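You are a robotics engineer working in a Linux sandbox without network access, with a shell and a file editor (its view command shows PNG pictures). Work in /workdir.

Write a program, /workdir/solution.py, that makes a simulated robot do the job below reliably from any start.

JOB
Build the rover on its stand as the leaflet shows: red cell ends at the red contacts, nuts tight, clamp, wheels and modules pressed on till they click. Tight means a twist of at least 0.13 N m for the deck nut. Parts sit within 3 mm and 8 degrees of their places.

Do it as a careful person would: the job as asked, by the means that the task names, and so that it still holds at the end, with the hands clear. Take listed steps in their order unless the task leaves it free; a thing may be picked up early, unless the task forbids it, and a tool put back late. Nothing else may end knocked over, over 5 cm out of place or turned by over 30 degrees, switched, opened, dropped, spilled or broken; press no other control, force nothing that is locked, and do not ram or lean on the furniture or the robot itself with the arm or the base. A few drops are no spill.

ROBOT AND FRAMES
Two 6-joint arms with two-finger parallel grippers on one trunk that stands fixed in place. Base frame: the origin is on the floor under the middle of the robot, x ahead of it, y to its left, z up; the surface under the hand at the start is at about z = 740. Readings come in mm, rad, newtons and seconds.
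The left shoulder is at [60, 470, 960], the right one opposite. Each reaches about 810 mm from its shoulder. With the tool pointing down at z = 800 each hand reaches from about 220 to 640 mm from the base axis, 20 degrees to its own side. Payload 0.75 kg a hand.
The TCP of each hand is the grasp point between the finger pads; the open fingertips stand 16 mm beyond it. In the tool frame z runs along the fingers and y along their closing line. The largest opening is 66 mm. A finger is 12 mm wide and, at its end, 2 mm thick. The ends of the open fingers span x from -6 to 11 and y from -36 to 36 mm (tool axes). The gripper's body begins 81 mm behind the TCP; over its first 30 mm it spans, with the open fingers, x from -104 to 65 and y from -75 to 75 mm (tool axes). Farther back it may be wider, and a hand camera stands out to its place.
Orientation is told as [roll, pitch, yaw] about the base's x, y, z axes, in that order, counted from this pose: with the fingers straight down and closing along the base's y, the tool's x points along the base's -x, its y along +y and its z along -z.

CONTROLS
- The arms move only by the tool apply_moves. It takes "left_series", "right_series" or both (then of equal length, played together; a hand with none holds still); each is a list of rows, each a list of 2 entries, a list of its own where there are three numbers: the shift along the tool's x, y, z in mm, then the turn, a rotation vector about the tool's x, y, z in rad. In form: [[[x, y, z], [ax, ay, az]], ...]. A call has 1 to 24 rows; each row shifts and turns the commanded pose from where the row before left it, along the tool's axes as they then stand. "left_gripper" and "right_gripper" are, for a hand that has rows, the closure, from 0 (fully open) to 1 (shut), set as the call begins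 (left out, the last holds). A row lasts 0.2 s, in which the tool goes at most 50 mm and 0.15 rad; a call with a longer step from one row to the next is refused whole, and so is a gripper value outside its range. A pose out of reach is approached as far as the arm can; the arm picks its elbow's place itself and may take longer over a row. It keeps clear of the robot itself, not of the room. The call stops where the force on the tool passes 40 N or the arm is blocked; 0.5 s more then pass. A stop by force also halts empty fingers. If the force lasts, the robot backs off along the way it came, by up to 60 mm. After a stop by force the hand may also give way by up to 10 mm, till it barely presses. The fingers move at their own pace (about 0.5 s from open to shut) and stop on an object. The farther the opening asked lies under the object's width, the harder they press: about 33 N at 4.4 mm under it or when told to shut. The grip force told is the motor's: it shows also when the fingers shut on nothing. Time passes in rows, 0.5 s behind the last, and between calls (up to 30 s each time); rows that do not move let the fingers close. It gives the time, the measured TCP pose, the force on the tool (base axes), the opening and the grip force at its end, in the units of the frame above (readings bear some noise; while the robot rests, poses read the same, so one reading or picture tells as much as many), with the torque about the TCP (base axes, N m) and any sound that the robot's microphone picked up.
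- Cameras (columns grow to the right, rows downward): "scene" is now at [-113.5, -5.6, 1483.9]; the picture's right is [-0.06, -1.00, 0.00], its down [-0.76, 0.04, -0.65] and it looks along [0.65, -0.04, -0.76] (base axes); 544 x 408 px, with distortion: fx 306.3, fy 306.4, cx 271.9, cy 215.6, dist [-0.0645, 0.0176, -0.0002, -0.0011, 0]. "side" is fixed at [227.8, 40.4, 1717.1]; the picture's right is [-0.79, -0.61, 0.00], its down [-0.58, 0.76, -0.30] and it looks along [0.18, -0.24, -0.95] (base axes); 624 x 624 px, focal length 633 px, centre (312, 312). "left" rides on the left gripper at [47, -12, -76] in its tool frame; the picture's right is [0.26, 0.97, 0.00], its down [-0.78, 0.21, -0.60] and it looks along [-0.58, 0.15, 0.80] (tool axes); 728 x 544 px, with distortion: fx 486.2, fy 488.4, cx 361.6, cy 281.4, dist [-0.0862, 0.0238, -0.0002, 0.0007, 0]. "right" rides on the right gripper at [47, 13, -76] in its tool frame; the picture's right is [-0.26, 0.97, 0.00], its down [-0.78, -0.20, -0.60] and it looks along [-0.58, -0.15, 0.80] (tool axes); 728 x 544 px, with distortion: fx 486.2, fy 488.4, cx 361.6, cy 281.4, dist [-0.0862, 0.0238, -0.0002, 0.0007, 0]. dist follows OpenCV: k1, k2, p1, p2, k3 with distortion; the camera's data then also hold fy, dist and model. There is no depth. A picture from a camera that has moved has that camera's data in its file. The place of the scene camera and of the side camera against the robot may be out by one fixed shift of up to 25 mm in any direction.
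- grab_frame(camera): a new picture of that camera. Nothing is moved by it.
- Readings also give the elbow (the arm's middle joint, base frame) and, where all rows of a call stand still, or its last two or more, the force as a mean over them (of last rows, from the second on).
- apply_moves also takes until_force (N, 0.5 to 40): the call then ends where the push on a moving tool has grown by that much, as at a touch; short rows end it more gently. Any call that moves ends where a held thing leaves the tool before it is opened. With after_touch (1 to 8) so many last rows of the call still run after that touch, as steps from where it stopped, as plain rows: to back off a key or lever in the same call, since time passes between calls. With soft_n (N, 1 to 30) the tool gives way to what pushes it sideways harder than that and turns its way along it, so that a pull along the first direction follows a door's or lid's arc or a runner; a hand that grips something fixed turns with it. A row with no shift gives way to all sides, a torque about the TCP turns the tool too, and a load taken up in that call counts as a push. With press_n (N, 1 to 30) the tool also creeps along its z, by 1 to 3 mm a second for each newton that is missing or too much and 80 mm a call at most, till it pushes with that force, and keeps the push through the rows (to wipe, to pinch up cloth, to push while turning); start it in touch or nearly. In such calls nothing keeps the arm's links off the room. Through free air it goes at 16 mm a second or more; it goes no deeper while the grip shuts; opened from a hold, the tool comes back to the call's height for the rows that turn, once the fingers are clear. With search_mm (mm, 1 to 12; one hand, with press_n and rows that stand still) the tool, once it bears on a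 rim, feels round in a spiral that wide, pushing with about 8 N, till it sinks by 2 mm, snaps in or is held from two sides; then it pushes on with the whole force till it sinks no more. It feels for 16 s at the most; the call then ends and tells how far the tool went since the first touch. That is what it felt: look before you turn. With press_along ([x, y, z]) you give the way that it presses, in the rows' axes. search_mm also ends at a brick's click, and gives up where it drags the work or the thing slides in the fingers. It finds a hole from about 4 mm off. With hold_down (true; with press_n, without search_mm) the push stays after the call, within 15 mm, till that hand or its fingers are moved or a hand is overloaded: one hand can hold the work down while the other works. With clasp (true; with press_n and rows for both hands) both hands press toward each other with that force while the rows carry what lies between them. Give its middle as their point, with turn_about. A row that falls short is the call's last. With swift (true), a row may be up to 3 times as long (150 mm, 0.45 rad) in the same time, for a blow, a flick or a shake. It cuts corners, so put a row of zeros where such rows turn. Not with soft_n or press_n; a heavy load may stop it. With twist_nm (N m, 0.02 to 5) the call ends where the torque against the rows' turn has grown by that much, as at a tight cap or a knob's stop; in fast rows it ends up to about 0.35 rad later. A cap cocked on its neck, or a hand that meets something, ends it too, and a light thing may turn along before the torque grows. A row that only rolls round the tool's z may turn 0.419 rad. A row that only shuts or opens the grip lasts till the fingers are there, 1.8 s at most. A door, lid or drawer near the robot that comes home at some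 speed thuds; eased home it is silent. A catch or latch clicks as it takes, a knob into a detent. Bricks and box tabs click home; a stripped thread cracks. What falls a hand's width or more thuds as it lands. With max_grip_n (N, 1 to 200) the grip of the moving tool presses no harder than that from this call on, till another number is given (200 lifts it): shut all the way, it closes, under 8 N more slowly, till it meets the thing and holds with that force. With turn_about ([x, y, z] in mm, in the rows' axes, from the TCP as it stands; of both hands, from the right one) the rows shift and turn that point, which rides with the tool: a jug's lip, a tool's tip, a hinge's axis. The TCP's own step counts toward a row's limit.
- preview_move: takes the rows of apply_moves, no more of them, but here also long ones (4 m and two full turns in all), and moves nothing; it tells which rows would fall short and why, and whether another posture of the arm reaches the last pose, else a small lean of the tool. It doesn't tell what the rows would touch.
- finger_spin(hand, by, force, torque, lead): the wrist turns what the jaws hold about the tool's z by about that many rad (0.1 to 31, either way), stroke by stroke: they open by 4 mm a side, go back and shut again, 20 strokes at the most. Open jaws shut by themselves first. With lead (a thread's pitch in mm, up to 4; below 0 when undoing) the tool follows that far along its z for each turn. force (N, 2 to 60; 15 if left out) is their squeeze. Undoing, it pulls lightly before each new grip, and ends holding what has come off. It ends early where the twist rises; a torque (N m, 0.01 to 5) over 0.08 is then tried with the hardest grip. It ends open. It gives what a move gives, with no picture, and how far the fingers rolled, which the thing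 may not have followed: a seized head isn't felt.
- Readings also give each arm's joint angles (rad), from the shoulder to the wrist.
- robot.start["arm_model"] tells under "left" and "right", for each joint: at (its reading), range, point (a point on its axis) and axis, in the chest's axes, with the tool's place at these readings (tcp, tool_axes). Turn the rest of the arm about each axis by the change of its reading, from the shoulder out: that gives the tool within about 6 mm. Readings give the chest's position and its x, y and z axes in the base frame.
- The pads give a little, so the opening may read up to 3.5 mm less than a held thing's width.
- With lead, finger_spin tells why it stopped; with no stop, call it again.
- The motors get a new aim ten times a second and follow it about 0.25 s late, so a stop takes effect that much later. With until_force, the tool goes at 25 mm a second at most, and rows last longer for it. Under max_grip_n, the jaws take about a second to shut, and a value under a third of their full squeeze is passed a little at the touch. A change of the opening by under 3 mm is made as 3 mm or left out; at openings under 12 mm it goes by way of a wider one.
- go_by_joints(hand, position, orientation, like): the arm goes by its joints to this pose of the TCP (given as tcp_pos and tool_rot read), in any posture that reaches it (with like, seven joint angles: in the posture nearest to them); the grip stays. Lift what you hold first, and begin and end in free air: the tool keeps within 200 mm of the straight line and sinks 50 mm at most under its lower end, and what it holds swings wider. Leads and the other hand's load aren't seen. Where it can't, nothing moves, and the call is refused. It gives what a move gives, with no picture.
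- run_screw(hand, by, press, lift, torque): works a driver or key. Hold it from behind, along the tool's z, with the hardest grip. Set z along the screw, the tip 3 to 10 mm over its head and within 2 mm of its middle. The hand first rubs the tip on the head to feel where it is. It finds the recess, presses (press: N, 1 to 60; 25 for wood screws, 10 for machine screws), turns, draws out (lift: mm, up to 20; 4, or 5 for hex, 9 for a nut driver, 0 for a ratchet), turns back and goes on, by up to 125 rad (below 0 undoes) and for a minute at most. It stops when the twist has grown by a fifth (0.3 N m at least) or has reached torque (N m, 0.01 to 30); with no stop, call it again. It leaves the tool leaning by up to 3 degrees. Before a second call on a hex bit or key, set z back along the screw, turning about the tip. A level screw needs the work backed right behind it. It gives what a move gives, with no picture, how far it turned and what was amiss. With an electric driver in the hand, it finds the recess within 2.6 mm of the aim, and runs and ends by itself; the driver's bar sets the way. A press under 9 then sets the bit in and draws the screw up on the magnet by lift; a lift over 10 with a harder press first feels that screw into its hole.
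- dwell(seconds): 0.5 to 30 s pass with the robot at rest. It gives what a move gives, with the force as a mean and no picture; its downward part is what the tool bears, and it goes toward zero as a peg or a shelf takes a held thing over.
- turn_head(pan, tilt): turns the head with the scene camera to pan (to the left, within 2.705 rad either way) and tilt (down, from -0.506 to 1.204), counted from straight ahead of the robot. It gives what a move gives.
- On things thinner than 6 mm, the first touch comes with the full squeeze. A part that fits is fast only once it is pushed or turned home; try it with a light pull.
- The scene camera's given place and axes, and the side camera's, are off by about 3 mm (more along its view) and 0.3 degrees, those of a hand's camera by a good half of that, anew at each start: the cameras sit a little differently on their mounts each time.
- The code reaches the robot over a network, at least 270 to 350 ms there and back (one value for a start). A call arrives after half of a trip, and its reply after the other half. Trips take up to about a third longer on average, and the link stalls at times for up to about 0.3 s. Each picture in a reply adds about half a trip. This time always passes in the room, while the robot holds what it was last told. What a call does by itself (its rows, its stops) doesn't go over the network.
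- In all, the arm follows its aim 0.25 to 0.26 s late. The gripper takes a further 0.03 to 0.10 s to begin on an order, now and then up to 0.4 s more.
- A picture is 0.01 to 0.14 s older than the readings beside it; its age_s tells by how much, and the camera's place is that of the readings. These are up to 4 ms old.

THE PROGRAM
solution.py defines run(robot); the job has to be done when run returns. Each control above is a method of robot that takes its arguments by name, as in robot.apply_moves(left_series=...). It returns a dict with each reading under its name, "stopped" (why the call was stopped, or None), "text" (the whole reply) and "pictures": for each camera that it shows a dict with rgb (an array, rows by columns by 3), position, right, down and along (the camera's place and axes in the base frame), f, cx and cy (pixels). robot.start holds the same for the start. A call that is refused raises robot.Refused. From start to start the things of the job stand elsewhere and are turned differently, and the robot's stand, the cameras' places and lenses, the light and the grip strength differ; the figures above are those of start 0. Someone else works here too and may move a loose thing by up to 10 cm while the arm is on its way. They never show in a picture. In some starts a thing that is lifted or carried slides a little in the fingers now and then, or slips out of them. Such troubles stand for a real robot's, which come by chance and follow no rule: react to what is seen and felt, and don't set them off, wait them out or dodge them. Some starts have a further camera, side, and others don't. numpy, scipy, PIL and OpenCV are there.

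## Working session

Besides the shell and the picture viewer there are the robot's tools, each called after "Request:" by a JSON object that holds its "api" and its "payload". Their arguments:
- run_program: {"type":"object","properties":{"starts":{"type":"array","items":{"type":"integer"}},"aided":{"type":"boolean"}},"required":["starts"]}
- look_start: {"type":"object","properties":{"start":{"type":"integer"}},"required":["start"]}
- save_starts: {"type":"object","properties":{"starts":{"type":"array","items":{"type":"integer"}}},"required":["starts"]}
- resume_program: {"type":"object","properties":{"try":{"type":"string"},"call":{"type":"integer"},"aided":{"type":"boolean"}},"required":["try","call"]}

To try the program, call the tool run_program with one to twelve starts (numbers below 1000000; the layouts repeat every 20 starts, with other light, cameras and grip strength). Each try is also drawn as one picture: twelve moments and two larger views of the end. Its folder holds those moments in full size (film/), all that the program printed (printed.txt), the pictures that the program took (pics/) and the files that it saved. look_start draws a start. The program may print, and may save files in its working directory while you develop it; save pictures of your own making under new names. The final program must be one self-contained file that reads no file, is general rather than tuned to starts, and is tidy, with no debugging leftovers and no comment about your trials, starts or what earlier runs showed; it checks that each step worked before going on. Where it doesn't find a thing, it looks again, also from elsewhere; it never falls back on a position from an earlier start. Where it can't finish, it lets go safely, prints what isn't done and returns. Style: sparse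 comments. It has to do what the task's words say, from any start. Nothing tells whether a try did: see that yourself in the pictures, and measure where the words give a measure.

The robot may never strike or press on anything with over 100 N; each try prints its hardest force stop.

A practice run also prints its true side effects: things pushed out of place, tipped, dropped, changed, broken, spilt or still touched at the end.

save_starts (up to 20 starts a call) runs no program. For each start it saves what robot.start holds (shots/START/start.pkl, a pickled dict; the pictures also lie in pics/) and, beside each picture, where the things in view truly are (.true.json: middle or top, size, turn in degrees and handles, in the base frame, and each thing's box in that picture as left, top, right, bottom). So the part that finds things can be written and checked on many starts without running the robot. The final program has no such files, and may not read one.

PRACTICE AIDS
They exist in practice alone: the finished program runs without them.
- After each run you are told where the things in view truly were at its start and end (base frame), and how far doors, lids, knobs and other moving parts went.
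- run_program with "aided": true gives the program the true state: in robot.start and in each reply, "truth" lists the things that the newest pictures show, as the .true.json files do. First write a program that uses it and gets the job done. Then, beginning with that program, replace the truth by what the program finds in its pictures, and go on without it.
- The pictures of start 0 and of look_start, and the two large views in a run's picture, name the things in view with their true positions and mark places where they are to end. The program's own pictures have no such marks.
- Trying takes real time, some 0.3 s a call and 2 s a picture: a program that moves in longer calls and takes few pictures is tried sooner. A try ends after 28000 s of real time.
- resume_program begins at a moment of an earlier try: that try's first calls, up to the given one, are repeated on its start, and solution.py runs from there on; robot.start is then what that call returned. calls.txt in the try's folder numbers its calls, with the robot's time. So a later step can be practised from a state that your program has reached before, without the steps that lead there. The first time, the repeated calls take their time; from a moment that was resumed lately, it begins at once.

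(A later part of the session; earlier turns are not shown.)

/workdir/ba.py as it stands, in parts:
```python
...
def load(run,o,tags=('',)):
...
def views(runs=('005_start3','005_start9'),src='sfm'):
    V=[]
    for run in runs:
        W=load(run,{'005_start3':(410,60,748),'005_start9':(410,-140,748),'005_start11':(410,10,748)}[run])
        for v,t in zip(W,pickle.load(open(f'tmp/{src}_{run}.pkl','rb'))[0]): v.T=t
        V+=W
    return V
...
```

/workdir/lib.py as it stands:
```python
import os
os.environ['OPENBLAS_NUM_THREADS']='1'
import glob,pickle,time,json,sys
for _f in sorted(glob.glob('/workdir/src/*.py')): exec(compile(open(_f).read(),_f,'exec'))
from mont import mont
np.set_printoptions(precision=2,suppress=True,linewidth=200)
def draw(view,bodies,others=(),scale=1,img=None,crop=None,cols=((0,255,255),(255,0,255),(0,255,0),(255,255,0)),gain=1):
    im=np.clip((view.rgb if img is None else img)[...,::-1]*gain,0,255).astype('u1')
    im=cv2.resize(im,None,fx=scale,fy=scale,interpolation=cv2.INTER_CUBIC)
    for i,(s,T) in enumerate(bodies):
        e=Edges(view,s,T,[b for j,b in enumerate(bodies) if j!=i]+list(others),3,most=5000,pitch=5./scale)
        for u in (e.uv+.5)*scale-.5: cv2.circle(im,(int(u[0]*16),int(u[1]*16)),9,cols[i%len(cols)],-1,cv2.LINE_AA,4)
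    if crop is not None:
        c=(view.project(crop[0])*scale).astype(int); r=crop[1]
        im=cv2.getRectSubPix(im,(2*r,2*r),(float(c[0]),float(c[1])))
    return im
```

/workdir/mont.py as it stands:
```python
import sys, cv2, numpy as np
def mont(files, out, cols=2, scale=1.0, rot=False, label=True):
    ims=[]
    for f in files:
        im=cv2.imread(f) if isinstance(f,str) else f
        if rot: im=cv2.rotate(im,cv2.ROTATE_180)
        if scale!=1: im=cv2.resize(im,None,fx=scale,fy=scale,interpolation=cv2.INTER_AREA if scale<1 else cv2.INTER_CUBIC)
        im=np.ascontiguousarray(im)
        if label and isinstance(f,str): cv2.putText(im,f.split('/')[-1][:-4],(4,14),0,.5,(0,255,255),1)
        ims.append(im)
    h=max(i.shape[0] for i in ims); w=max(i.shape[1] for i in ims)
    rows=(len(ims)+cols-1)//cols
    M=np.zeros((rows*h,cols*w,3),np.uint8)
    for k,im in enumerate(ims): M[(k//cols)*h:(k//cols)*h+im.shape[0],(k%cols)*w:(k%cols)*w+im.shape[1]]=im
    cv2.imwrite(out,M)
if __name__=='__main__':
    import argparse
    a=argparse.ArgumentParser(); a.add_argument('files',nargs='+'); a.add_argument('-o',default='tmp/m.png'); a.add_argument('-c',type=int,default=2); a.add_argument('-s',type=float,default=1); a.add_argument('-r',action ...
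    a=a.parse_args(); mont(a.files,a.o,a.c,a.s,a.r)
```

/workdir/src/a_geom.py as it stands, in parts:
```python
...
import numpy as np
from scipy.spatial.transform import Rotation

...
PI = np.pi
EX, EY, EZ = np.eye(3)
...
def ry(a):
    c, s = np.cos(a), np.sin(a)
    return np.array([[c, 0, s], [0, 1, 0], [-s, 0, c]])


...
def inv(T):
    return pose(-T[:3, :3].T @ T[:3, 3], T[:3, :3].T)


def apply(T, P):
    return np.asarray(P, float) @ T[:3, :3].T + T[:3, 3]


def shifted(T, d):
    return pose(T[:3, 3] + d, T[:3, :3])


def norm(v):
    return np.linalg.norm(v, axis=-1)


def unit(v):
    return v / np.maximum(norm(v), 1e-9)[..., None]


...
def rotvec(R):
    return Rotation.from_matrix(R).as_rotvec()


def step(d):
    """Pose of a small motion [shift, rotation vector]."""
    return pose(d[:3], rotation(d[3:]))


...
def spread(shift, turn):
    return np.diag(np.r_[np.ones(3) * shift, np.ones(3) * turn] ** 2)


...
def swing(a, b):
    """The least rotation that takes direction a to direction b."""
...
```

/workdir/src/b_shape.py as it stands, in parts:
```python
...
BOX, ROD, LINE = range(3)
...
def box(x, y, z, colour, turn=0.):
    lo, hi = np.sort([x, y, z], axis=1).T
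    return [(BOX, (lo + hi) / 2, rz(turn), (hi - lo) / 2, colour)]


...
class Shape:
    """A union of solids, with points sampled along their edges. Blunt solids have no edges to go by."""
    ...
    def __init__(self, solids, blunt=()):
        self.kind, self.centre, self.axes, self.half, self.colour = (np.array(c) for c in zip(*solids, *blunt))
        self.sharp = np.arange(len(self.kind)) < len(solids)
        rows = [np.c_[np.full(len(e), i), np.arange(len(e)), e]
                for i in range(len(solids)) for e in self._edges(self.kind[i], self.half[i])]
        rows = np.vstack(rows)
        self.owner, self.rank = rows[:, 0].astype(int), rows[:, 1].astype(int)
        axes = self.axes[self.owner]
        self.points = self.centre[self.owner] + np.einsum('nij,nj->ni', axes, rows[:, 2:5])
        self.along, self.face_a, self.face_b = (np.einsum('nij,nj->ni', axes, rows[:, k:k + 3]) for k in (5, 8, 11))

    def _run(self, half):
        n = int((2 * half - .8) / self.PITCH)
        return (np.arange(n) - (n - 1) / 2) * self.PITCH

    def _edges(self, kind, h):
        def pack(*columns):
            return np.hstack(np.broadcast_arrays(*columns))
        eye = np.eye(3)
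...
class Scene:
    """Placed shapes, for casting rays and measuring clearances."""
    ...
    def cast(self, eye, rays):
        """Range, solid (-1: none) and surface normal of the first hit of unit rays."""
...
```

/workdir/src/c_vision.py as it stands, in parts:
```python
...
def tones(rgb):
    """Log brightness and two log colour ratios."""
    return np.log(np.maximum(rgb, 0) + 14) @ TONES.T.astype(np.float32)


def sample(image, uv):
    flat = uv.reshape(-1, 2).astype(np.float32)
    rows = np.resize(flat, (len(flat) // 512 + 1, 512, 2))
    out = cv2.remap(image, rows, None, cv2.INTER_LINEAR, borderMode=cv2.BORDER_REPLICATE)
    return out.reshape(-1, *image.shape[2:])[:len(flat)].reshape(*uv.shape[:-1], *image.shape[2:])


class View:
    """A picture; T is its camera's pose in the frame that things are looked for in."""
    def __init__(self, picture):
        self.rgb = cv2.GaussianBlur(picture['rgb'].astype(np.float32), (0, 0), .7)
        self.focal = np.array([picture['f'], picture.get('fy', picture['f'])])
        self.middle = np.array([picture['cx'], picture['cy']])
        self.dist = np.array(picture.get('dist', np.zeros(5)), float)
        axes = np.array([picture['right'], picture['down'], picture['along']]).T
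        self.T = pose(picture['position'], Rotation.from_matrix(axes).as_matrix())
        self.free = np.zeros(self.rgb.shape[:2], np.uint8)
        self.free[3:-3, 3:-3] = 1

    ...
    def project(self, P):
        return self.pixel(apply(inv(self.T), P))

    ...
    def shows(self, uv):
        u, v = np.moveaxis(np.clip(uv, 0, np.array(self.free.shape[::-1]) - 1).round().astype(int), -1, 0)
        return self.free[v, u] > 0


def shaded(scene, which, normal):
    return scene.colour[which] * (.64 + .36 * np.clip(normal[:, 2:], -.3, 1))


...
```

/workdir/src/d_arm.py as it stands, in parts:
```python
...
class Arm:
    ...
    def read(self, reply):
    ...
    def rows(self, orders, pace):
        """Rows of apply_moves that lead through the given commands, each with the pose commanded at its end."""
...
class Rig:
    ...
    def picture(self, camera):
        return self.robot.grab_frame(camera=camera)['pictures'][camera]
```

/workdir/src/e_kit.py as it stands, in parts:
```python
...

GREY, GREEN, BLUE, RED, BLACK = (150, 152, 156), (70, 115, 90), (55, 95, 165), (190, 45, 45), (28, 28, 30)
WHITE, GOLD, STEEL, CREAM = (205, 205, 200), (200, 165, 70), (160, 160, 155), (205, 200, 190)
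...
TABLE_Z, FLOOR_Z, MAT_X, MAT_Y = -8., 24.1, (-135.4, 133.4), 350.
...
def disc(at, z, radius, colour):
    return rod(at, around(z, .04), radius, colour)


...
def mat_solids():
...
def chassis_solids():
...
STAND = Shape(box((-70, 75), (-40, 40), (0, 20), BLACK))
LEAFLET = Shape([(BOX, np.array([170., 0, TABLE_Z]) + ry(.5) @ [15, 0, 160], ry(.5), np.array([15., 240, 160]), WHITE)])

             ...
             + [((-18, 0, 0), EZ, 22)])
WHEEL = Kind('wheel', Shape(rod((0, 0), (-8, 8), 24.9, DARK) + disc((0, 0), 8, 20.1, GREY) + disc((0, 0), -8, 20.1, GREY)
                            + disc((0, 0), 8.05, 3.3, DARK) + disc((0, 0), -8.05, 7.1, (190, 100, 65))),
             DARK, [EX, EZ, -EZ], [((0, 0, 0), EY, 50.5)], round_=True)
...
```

```bash
cd /workdir && cat > tmp/x.py <<'E'
from lib import *
import ba
V=ba.views(('005_start9',),'ba')
print(len(V))
for i,v in enumerate(V): print(i,v.h,v.T[:3,3].round(0),v.T[:3,2].round(2),end=' | ')
mont([V[i].raw[...,::-1] for i in (0,3,6,40,43,46)],'tmp/m.png',3,.8)
d=json.load(open('shots/0/pics/000_scene.true.json')); print(json.dumps(d)[:1500])
E
./py tmp/x.py
```

```text
64
0 left [-122.  297.  203.] [ 0.12  0.18 -0.98] | 1 left [-22. 333. 200.] [ 0.02 -0.03 -1.  ] | 2 left [ 51. 332. 202.] [ 0.15 -0.03 -0.99] | 3 left [-119.  286.  205.] [ 0.08 -0.06 -0.99] | 4 left [ -1. 282. 205.] [-0.06 -0.04 -1.  ] | 5 left [ 41. 201. 177.] [ 0.2   0.34 -0.92] | 6 left [-125.  175.  203.] [ 0.12  0.14 -0.98] | 7 left [-77. 187. 185.] [ 0.3   0.07 -0.95] | 8 left [ 58. 191. 204.] [ 0.12  0.04 -0.99] | 9 left [-95. 166. 190.] [-0.05 -0.17 -0.98] | 10 left [-44. 155. 197.] [ 0.12 -0.12 -0.98] | 11 left [ 47. 111. 202.] [ 0.19  0.08 -0.98] | 12 left [-81.  51. 203.] [-0.11  0.04 -0.99] | 13 left [-49.  88. 186.] [ 0.16 -0.13 -0.98]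 | 14 left [ 52.  71. 201.] [ 0.17 -0.05 -0.98] | 15 left [-50.  14. 173.] [-0.01 -0.05 -1.  ] | 16 left [-63.  11. 186.] [ 0.05 -0.13 -0.99] | 17 left [-18.  59. 191.] [ 0.15 -0.17 -0.98] | 18 left [ 21.  14. 198.] [ 0.17 -0.07 -0.98] | 19 left [-19.  11. 187.] [ 0.12 -0.13 -0.98] | 20 left [ -9.  13. 183.] [ 0.18 -0.09 -0.98] | 21 left [ -8.  40. 196.] [ 0.1  -0.14 -0.98] | 22 left [-76. -32. 202.] [ 0.27  0.04 -0.96] | 23 left [-84. -31. 204.] [ 0.17  0.08 -0.98] | 24 left [-156.    5.  182.] [ 0.53 -0.03 -0.85] | 25 left [-101.    7.  187.] [ 0.27  0.   -0.96] | 26 left [  7.  37. 190.] [-0.03 -0.09 -1.  ] | 27 left [-52.  34. 189.] [ 0.07 -0.11 -0.99] | 28 left [-92.  12. 185.] [ 0.29  0.02 -0.96] | 29 left [-91.  18. 180.] [ 0.2  -0.08 -0.98] | 30 left [-84.  -4. 206.] [ 0.13  0.16 -0.98] | 31 right [-167. -283.  196.] [ 0.34 -0.22 -0.91] | 32 right [  52. -283.  194.] [-0.3  -0.24 -0.92] | 33 right [  28. -352.  192.] [ 0.25  0.1  -0.96] | 34 right [-117. -263.  206.] [ 0.06 -0.05 -1.  ] | 35 right [   7. -235.  205.] [-0.1  -0.18 -0.98] | 36 right [   7. -261.  189.] [ 0.39 -0.05 -0.92] | 37 right [-138. -248.  200.] [ 0.18  0.2  -0.96] | 38 right [  56. -184.  194.] [-0.34 -0.09 -0.94] | 39 right [  23. -186.  191.] [ 0.3  -0.09 -0.95] | 40 right [-153. -110.  200.] [ 0.25 -0.1  -0.96] | 41 right [ -47. -204.  195.] [ 0.16  0.33 -0.93] | 42 right [ 13. -95. 193.] [ 0.36 -0.16 -0.92] | 43 right [-108.    8.  197.] [ 0.05 -0.34 -0.94] | 44 right [-61. -97. 201.] [ 0.23  0.15 -0.96] | 45 right [ 28. -66. 204.] [ 0.31  0.02 -0.95] | 46 right [-62.  28. 200.] [ 0.18 -0.16 -0.97] | 47 right [-40.   9. 202.] [ 0.2   0.06 -0.98] | 48 right [  3.  60. 204.] [ 0.18 -0.24 -0.96] | 49 right [ 31.  49. 172.] [-0.17 -0.13 -0.98] | 50 right [ 12.  49. 178.] [-0.16 -0.14 -0.98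] | 51 right [ 18. -68. 201.] [-0.07  0.2  -0.98] | 52 right [ 20.  55. 210.] [ 0.09 -0.23 -0.97] | 53 right [-35. -42. 190.] [ 0.34  0.11 -0.93] | 54 right [ 10.  34. 181.] [-0.1  -0.16 -0.98] | 55 right [ 11. 108. 167.] [ 0.15 -0.58 -0.8 ] | 56 right [-15.  35. 185.] [ 0.18 -0.11 -0.98] | 57 right [ 27.  47. 166.] [-0.15 -0.16 -0.98] | 58 right [ -9. -55. 186.] [ 0.28  0.32 -0.9 ] | 59 right [  3.  47. 192.] [-0.25 -0.37 -0.9 ] | 60 right [-32.  36. 179.] [ 0.   -0.32 -0.95] | 61 right [-54.  68. 187.] [-0.02 -0.33 -0.95] | 62 right [-80. -48. 186.] [ 0.3   0.1  -0.95] | 63 right [ 16. -28. 198.] [ 0.16  0.23 -0.96] | {"time_s": 0.0, "things": [{"name": "gear motor", "centre": [446.0, 9.0, 759.0], "size": [22.0, 60.0, 38.0], "yaw": 167.0, "tilt": 90, "foot_top_z": [748.0, 770.0], "box": [250, 225, 263, 245]}, {"name": "rover cell", "centre": [526.0, 10.0, 757.0], "size": [18.0, 18.0, 65.0], "yaw": 9.0, "tilt": 90, "foot_top_z": [748.0, 766.0], "box": [245, 213, 266, 219]}, {"name": "gear motor", "centre": [446.0, -289.0, 759.0], "size": [22.0, 60.0, 38.0], "yaw": 13.0, "tilt": 90, "foot_top_z": [748.0, 770.0], "box": [346, 221, 360, 241]}, {"name": "rover cell", "centre": [566.0, 10.0, 757.0], "size": [18.0, 18.0, 65.0], "yaw": -171.0, "tilt": 90, "foot_top_z": [748.0, 766.0], "box": [244, 203, 265, 210]}, {"name": "deck spacer", "centre": [555.0, -401.0, 765.0], "size": [13.0, 13.0, 34.0], "yaw": 28.0, "tilt": 0, "foot_top_z": [748.0, 782.0], "box": [376, 196, 383, 207]}, {"name": "deck spacer", "centre": [407.0, -462.0, 765.0], "size": [13.0, 13.0, 34.0], "yaw": -79.0, "tilt": 0, "foot_top_z": [748.0, 782.0], "box": [410, 231, 419, 242]}, {"name": "deck spacer", "centre": [306.0, -341.0, 746.0], "size": [13.0, 13.0, 34.0], "yaw": -88.0, "tilt": 90, "foot_top_z": [738.0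, 754.0], "box": [379, 265, 388, 278]}, {"name": "deck spacer", "centre": [378.0, -413.0, 765.0], "size": [13.0, 13.0, 34.0], "yaw": 166.0, "tilt": 0, "foot_top_z": [748.0, 782.0], "box": [398, 240, 406, 251]}, {"name": "rover deck", "centre": [483.0, 135.0, 772.0], "size": [110.0, 166.0, 24.0], "yaw": -90.0, "tilt": 0, "fo
```

View /workdir/tmp/m.png

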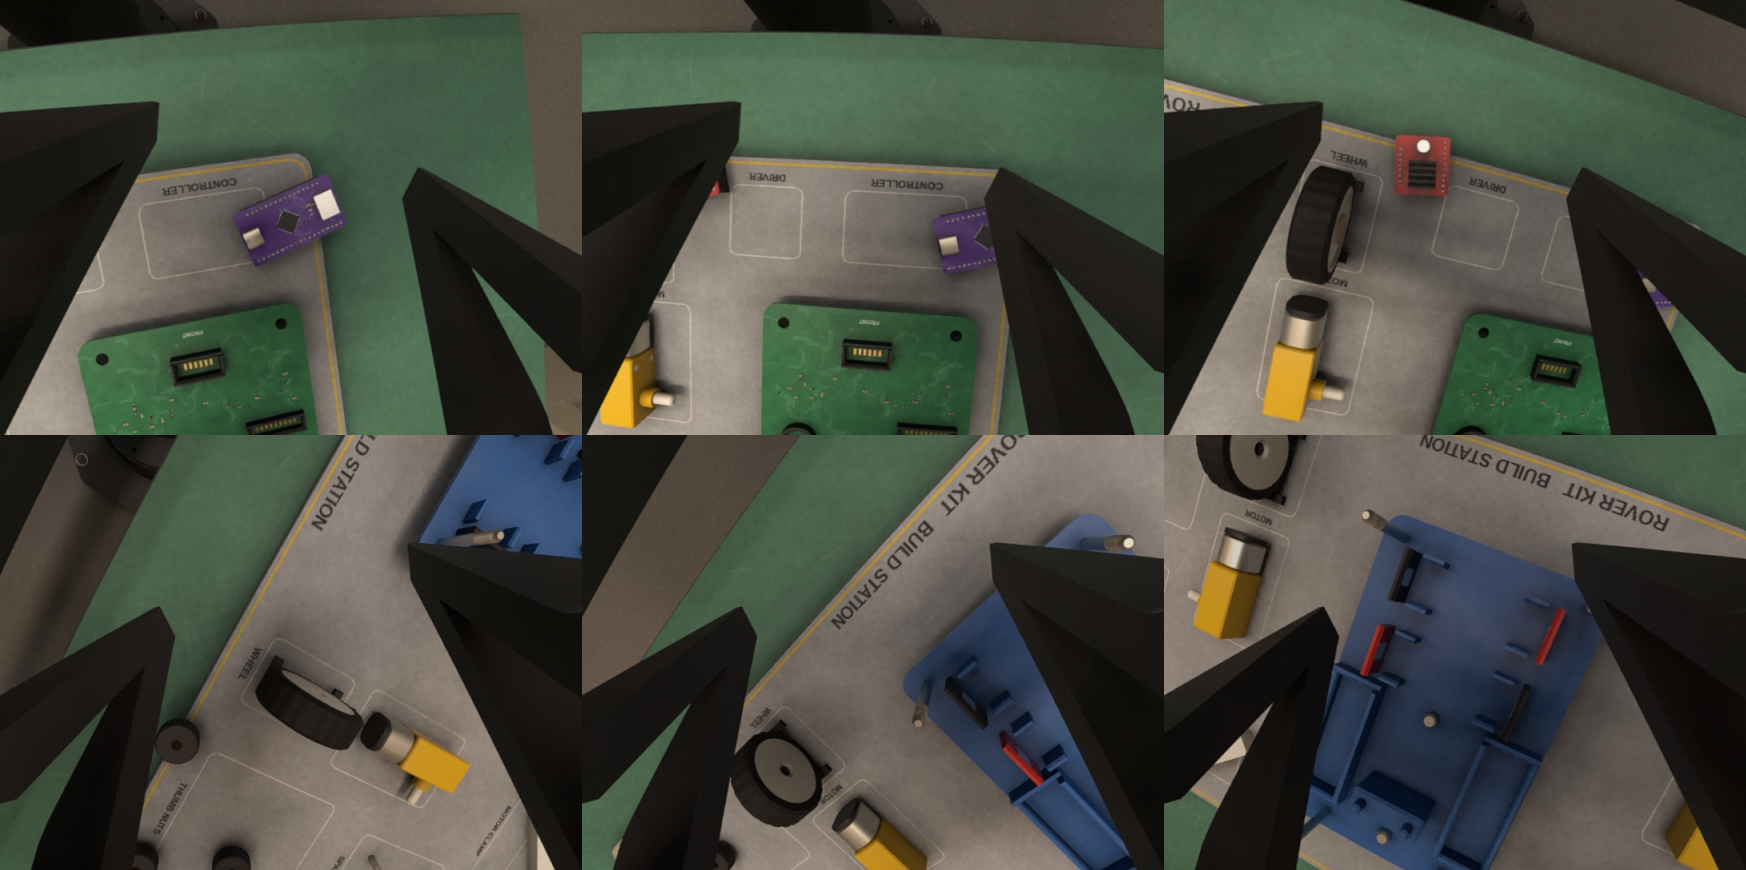

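```bash
cd /workdir && python3 - <<'E'
import re
s=open('src/e_kit.py').read()
a=s.index('GREY, GREEN'); b=s.index('BOTH = ')
s=s[:a]+'''GREY, GREEN, BLUE, RED, BLACK = (147, 149, 152), (83, 121, 102), (58, 88, 140), (188, 64, 60), (40, 40, 42)
WHITE, GOLD, STEEL, CREAM = (215, 213, 208), (200, 165, 80), (215, 215, 210), (222, 220, 212)
YELLOW, ORANGE, BRASS, PURPLE = (222, 182, 55), (225, 150, 58), (200, 165, 90), (85, 60, 130)
BOARD, NAVY, SLATE, DARK, CHIP = (55, 110, 77), (25, 45, 55), (45, 75, 115), (52, 50, 51), (60, 61, 65)
'''+s[b:]
s=s.replace("disc((0, 0), 8, 20.1, GREY) + disc((0, 0), -8, 20.1, GREY)","disc((0, 0), 8, 20.1, CREAM) + disc((0, 0), -8, 20.1, CREAM)")
s=s.replace("(190, 100, 65))","(235, 130, 85))")
a=s.index('LEAFLET = '); b=s.index('\nMOTOR = ')
s=s[:a]+'''SURROUNDS = Shape([(BOX, np.array([165., 0, TABLE_Z]) + ry(.3) @ [80, 0, 170], ry(.3), np.array([80., 250, 170]), WHITE)]
                  + box((168, 330), (255, 600), (TABLE_Z, 45), DARK) + box((200, 330), (-600, -255), (TABLE_Z, 45), DARK))
'''+s[b:]
open('src/e_kit.py','w').write(s)
s=open('src/c_vision.py').read()
s=s.replace("(.64 + .36 * np.clip(normal[:, 2:], -.3, 1))","(.5 + .5 * np.clip(normal[:, 2:], -.2, 1))")
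s=s.replace("self.rgb = cv2.GaussianBlur(picture['rgb'].astype(np.float32), (0, 0), .7)","self.rgb = cv2.GaussianBlur(np.ascontiguousarray(picture['rgb']), (0, 0), .7)")
s=s.replace("return out.reshape(-1, *image.shape[2:])[:len(flat)].reshape(*uv.shape[:-1], *image.shape[2:])","return out.reshape(-1, *image.shape[2:])[:len(flat)].reshape(*uv.shape[:-1], *image.shape[2:]).astype(np.float32)")
open('src/c_vision.py','w').write(s)
E
cat > tmp/x.py <<'E'
from lib import *
ims=[]
for s in range(20):
    st=pickle.load(open(f'shots/{s}/start.pkl','rb'))
    ims.append(st['pictures']['scene']['rgb'][60:340,100:500,::-1])
    if s==0: print({k:(v if k!='rgb' else v.shape) for k,v in st['pictures']['right'].items()})
mont(ims,'tmp/m.png',5,1)
E
./py tmp/x.py
```

```text
{'position': array([ 396.8, -358.5, 1089.4]), 'right': array([ 0.25,  0.97, -0.01]), 'down': array([ 0.78, -0.2 ,  0.59]), 'along': array([ 0.57, -0.16, -0.81]), 'f': 486.2, 'cx': 361.6, 'cy': 281.4, 'fy': 488.4, 'dist': array([-0.09,  0.02, -0.  ,  0.  ,  0.  ]), 'model': 'radial', 'age_s': 0.112, 'rgb': (544, 728, 3)}
```

View /workdir/tmp/m.png

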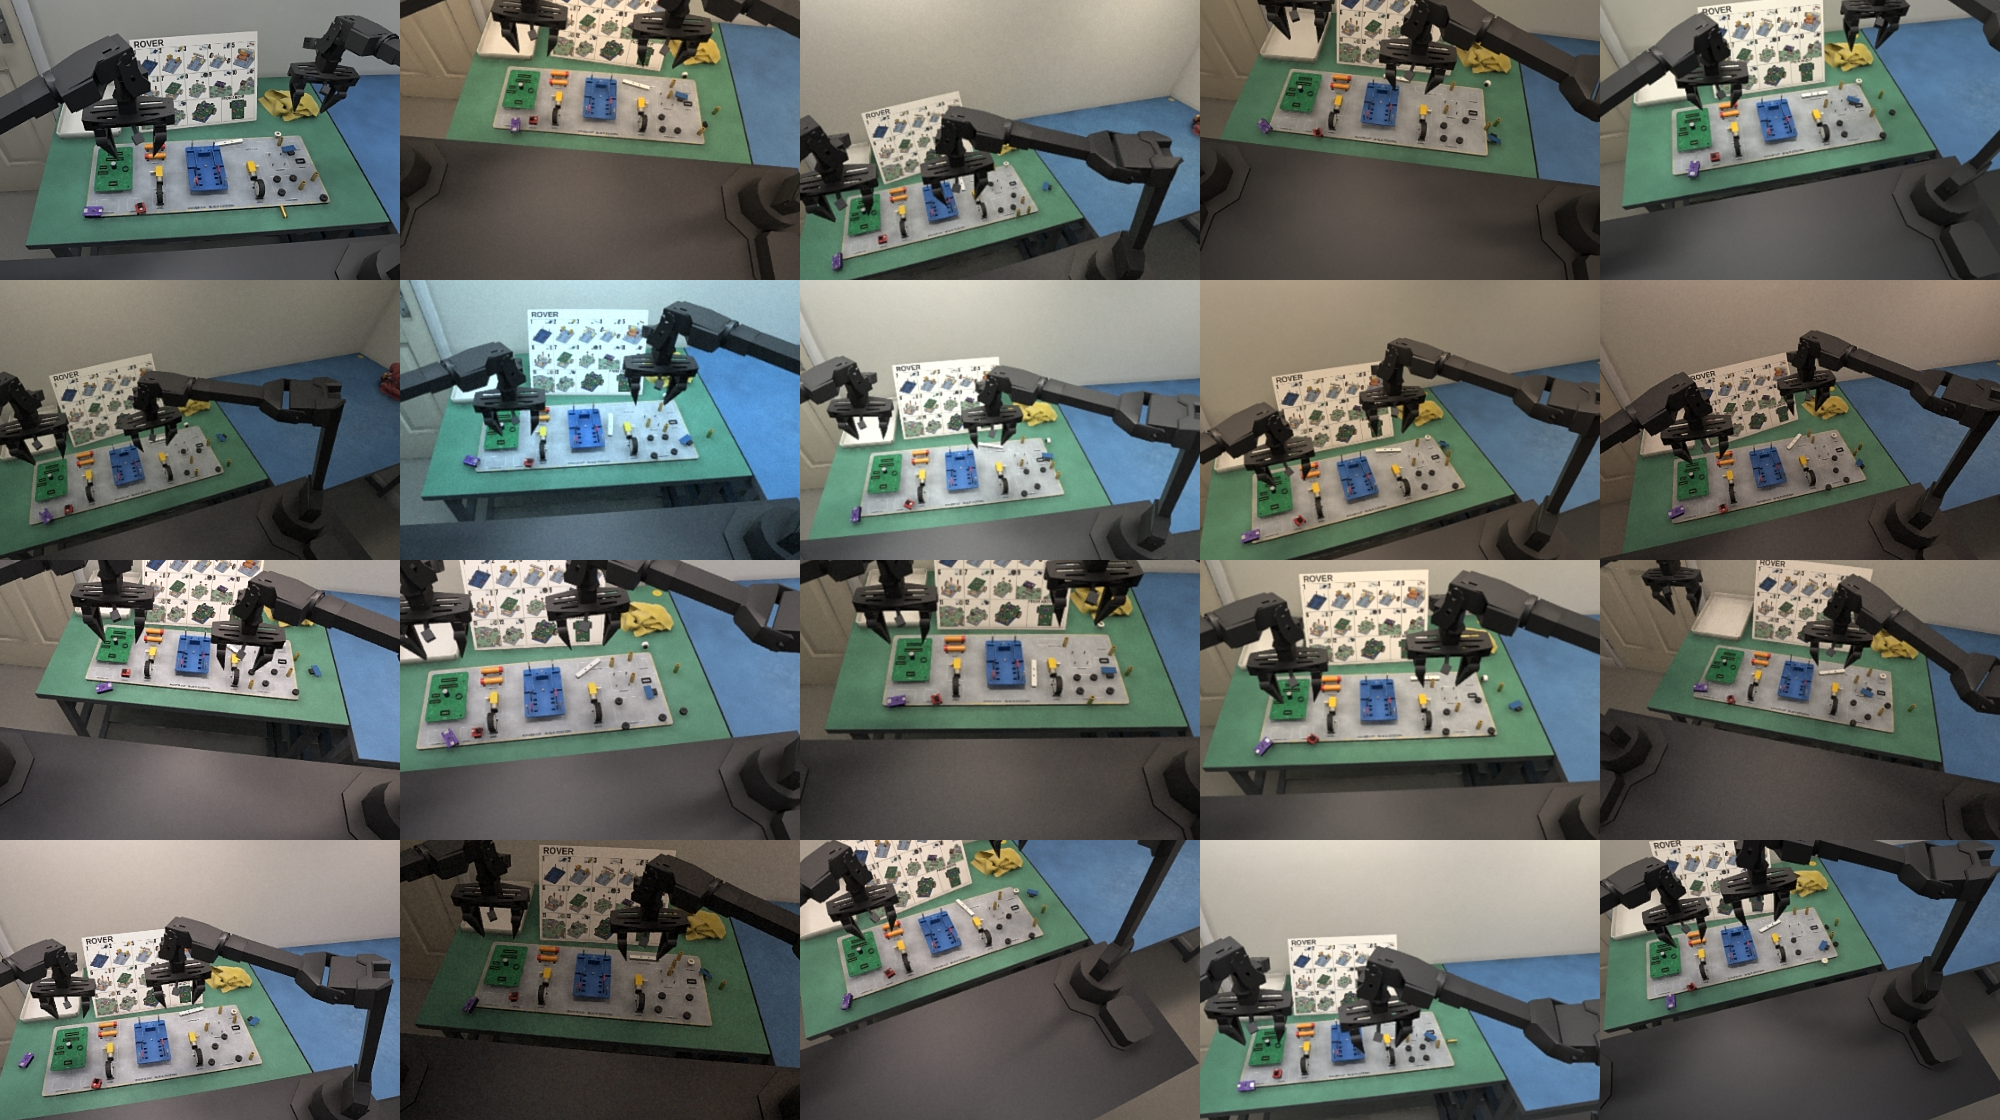

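```bash
cd /workdir && cat > tmp/x.py <<'E'
from lib import *
for s in (0,3,6,10,12,13,17):
    st=pickle.load(open(f'shots/{s}/start.pkl','rb')); v=View(st['pictures']['scene'])
    xs=np.arange(60,300,2.); 
    for z in (833,):
        P=np.array([[(x,y,z) for x in xs] for y in np.arange(-200,201,20.)]); t=tones(sample(v.rgb,v.project(P)))
        g=np.median(norm(np.diff(t,axis=1)),0); print(s,v.T[:3,3],xs[np.argsort(-g)[:3]],g.max())
E
./py tmp/x.py
cat >> src/c_vision.py <<'E'
def misfit(seen, expected, slack=1.):
    """How badly tones agree with the expected ones; shade is forgiven more than glare."""
    d = (seen - expected) / slack
    hue = (d[..., 1] ** 2 + d[..., 2] ** 2) / (.06 + .2 * norm(expected[..., 1:])) ** 2
    return np.log1p((hue + (d[..., 0] / np.where(d[..., 0] < 0, .36, .2)) ** 2) / 2)


def skin(shape, T, eye, n=16):
    """Points of a placed shape that an eye sees, their tones, and the area that each stands for."""
    R = swing(EZ, T[:3, 3] - eye)
    X = (apply(T, shape.hull) - eye) @ R
    flat = X[:, :2] / np.maximum(X[:, 2:], 1)
    low, size = flat.min(0), np.ptp(flat, axis=0)
    grid = (np.indices((n, n)).reshape(2, -1).T + .5) / n * size + low
    rays = unit(np.c_[grid, np.ones(n * n)]) @ R.T
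    scene = Scene([(shape, T)])
    reach, which, normal = scene.cast(eye, rays)
    met = which >= 0
    return ((eye + rays * reach[:, None])[met], tones(shaded(scene, which, normal))[met],
            size.prod() * (norm(T[:3, 3] - eye) / n) ** 2)


def rough_fit(shape, cov, view, rounds=9):
    """Where near the origin a large shape's colours agree best with a picture."""
    P, expected, _ = skin(shape, np.eye(4), view.T[:3, 3], 60)
    keep = np.flatnonzero((np.arange(len(P)) % 5 == 0) | (expected[:, 2] > .25))
    P, expected = P[keep], expected[keep]
    seen, rng, middle = tones(view.rgb), np.random.default_rng(0), np.zeros(6)
    stiff, white = np.linalg.inv(cov), np.median(seen[view.free > 0], 0) * [1, .5, .5] - [4.7, 0, 0]
    for count in [2000] + [400] * rounds:
        d = rng.multivariate_normal(middle, cov, count)
        turns = Rotation.from_rotvec(d[:, 3:]).as_matrix()
        uv = view.project(P @ turns.transpose(0, 2, 1) + d[:, None, :3])
        tone, shown = sample(seen, uv), view.shows(uv)
        score = ((.7 - misfit(tone - white, expected, 2.)) * shown).sum(1) - ((d @ stiff) * d).sum(1)
        order = np.argsort(-score)
        middle, cov = d[order[:20]].mean(0), .15 * cov + 1.2 * np.cov(d[order[:20]].T)
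        white = np.median((tone[order[0]] - expected)[shown[order[0]]], 0) if shown[order[0]].any() else white
    return step(middle), score.max() / len(P)


E
python3 - <<'E'
s=open('/workdir/src/b_shape.py').read()
s=s.replace("""        self.along, self.face_a, self.face_b = (np.einsum('nij,nj->ni', axes, rows[:, k:k + 3]) for k in (5, 8, 11))
""","""        self.along, self.face_a, self.face_b = (np.einsum('nij,nj->ni', axes, rows[:, k:k + 3]) for k in (5, 8, 11))
        P = np.vstack([self._edges_of(i) for i in range(len(self.kind))])
        self.hull = P[ConvexHull(P).vertices]

    def _edges_of(self, i):
        rim = [(np.cos(t), np.sin(t)) for t in np.arange(24) * PI / 12]
        outline_ = rim if self.kind[i] == ROD else itertools.product((-1, 1), (-1, 1))
        return np.array([(x, y, z) for x, y in outline_ for z in (-1, 1)]) * self.half[i] @ self.axes[i].T + self.centre[i]
""").replace('_edges_of','corners')
open('/workdir/src/b_shape.py','w').write(s)
s=open('/workdir/src/a_geom.py').read()
s=s.replace("from scipy.spatial.transform","from scipy.spatial import ConvexHull\nfrom scipy.spatial.transform")
open('/workdir/src/a_geom.py','w').write(s)
E
cat > tmp/x.py <<'E'
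from lib import *
O={0:(460,-140),4:(460,-140),8:(460,-140),17:(460,-140),9:(410,-140),1:(410,-40),7:(410,-40),15:(410,-40),2:(510,-90),6:(510,-90),3:(410,60),5:(460,-40),19:(460,-40),10:(560,10),18:(560,10),11:(410,10),12:(460,-90),13:(510,-40),14:(460,60),16:(460,10)}
pickle.dump(O,open('tmp/origins.pkl','wb'))
S=Shape(mat_solids()+chassis_solids(),box((-200,165),(-430,430),(-20,TABLE_Z),GREEN))
for s in range(20):
    st=pickle.load(open(f'shots/{s}/start.pkl','rb')); v=View(st['pictures']['scene']); v.T=shifted(v.T,[-480,0,-748]); t=time.time()
    T,sc=rough_fit(S,spread([90,140,3],[.005,.005,.2]),v)
    print(s,T[:3,3]+[480,0,0]-[*O[s],0],rotvec(T[:3,:3]),round(sc,2),round(time.time()-t,1))
E
./py tmp/x.py
```

```text
0 [-113.5   -5.6 1483.9] [196. 262. 260.] 0.34010476
3 [-132.9   10.4 1464.2] [230. 232. 228.] 0.25954786
6 [-113.7   -6.9 1483.6] [262. 264. 260.] 0.2663872
10 [-126.5    9.7 1469.7] [284. 282. 286.] 0.30151716
12 [-127.1   -0.5 1468.7] [212. 214. 278.] 0.32076505
13 [-116.4   -3.6 1479.9] [246. 248. 244.] 0.26641458
17 [-138.3  -28.1 1463.7] [180. 204. 272.] 0.23868302
0 [-12.6    3.53  -0.28] [-0.   -0.    0.01] 0.45 0.4
1 [-13.     0.12   0.02] [ 0.  0. -0.] nan 0.3
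2 [-8.49  8.93 -1.07] [ 0. -0. -0.] 0.38 0.3
3 [ 9.01  0.12 -4.16] [0. 0. 0.] 0.39 0.3
4 [-10.45  -6.72  -2.28] [ 0.   -0.    0.03] nan 0.3
5 [-8.66 13.08 -4.42] [ 0.  0. -0.] 0.42 0.3
6 [-670.36  111.17   -0.45] [-0.    0.   -0.06] -0.04 0.3
7 [-344.56 -220.16   -1.21] [ 0.    0.   -0.04] 0.14 0.4
8 [ 10.78 -15.84   1.36] [ 0. -0.  0.] 0.46 0.3
9 [-8.87 10.49 -2.83] [0.   0.   0.01] 0.41 0.3
10 [-460.56  280.7     1.05] [-0.   -0.   -0.11] -0.16 0.3
11 [-10.35   7.1   -3.8 ] [0.   0.   0.01] nan 0.3
12 [  9.23 -11.13   0.41] [ 0.   -0.    0.01] 0.43 0.3
13 [-686.77   91.42   -0.81] [ 0.    0.   -0.03] -0.04 0.4
14 [-1.99 -6.4   1.35] [ 0.   -0.    0.01] 0.44 0.4
15 [ 4.91  4.94 -4.35] [0. 0. 0.] 0.41 0.3
16 [ 5.05 -5.62 -2.95] [0.   0.   0.01] 0.42 0.3
17 [  4.18 -12.01  -0.69] [ 0. -0.  0.] nan 0.3
18 [-353.28  179.63   -1.29] [-0.    0.   -0.03] 0.1 0.3
19 [  5.06 -14.46   1.06] [-0.  0. -0.] 0.43 0.3/workdir/src/c_vision.py:8: RuntimeWarning: divide by zero encountered in log
  return np.log(np.maximum(rgb, 0) + 14) @ TONES.T.astype(np.float32)
/workdir/src/c_vision.py:8: RuntimeWarning: invalid value encountered in matmul
  return np.log(np.maximum(rgb, 0) + 14) @ TONES.T.astype(np.float32)
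```

```bash
cd /workdir && python3 - <<'E'
s=open('/workdir/src/c_vision.py').read()
s=s.replace("np.log(np.maximum(rgb, 0) + 14) @","np.log(np.asarray(rgb, np.float32) + 14) @")
a=s.index('def rough_fit')
s=s[:a]+'''def rough_fit(shape, cov, view):
    """Where near the origin the grey, green and blue of a large shape agree best with a picture."""
    P, expected, _ = skin(shape, np.eye(4), view.T[:3, 3], 90)
    rng, seen = np.random.default_rng(0), tones(view.rgb)
    keep = np.concatenate([rng.choice(np.flatnonzero(norm(expected - tones(colour)) < .05), count)
                           for colour, count in ((GREY, 200), (GREEN, 170), (BLUE, 130))])
    P, expected, stiff, middle = P[keep], expected[keep], np.linalg.inv(cov), np.zeros(6)
    for count in [3000] + [400] * 10:
        d = rng.multivariate_normal(middle, cov, count)
        uv = view.project(P @ Rotation.from_rotvec(d[:, 3:]).as_matrix().transpose(0, 2, 1) + d[:, None, :3])
        tone, shown = sample(seen, uv), view.shows(uv)
        white = ((tone - expected) * shown[..., None]).sum(1, keepdims=True) / (shown.sum(1)[:, None, None] + 1)
        merit = .8 - misfit(tone - white, expected, 1.5)
        score = (merit * shown).sum(1) - ((d @ stiff) * d).sum(1)
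        best = d[np.argsort(-score)[:20]]
        middle, cov = best[:5].mean(0), .15 * cov + 1.2 * np.cov(best.T)
    return step(middle), score.max() / len(P)


'''
open('/workdir/src/c_vision.py','w').write(s)
E
./py tmp/x.py; cat > tmp/y.py <<'E'
from lib import *
ims=[]
for s in range(20):
    st=pickle.load(open(f'shots/{s}/start.pkl','rb'))
    if 'side' not in st['pictures'] or len(ims)>=3: continue
    v=View(st['pictures']['side']); print(s,v.T[:3,3]); im=np.clip(255*(v.rgb[...,::-1]/255.)**.6,0,255).astype('u1').copy()
    for x in (100,150,200):
        cv2.polylines(im,[v.project(np.array([(x,y,833.) for y in (-600,600)])).astype(np.int32)],False,(0,255,255),1)
    ims.append(im)
mont(ims,'tmp/m.png',3,1)
E
./py tmp/y.py
```

```text
0 [-10.6   -0.94  -0.8 ] [-0.    0.   -0.03] 0.45 0.4
1 [-9.12 -6.63 -3.59] [0.   0.   0.01] 0.45 0.3
2 [-5.79 13.53 -1.7 ] [-0.   -0.    0.02] 0.34 0.3
3 [ 7.29  2.71 -2.8 ] [0.   0.   0.02] 0.45 0.3
4 [-9.35 -6.09 -3.41] [ 0.  0. -0.] 0.42 0.3
5 [-11.28  14.81  -1.06] [ 0.  0. -0.] 0.52 0.3
6 [12.41 -8.    1.87] [ 0.   -0.    0.01] 0.43 0.3
7 [-6.48 13.9  -3.56] [0.   0.   0.01] 0.48 0.3
8 [ 10.35 -14.27   0.82] [ 0.    0.   -0.01] 0.5 0.3
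9 [-7.33 10.97 -1.09] [ 0.  0. -0.] 0.41 0.3
10 [-9.53 10.33  1.47] [ 0.   -0.    0.04] 0.34 0.3
11 [-3.43  0.08 -6.22] [0.   0.   0.01] 0.45 0.3
12 [  9.31 -11.5    1.71] [ 0. -0.  0.] 0.47 0.3
13 [-3.02 -4.6  -1.23] [-0.   -0.    0.01] 0.45 0.3
14 [ 3.2  -7.34 -1.39] [ 0.   -0.    0.01] 0.52 0.3
15 [ 6.6   6.03 -5.77] [-0.  0. -0.] 0.49 0.3
16 [  7.16 -10.66  -4.06] [-0.    0.    0.01] 0.49 0.3
17 [ 3.19 -9.64  0.05] [ 0.   -0.   -0.01] 0.47 0.3
18 [ -1.78 -11.6   -3.39] [-0.    0.   -0.01] 0.26 0.3
19 [  9.32 -13.6   -2.18] [ 0.   -0.    0.01] 0.5 0.3
0 [ 227.8   40.4 1717.1]
1 [ 643.  -240.8 1703.8]
2 [ 226.9 -291.1 1785. ]
```

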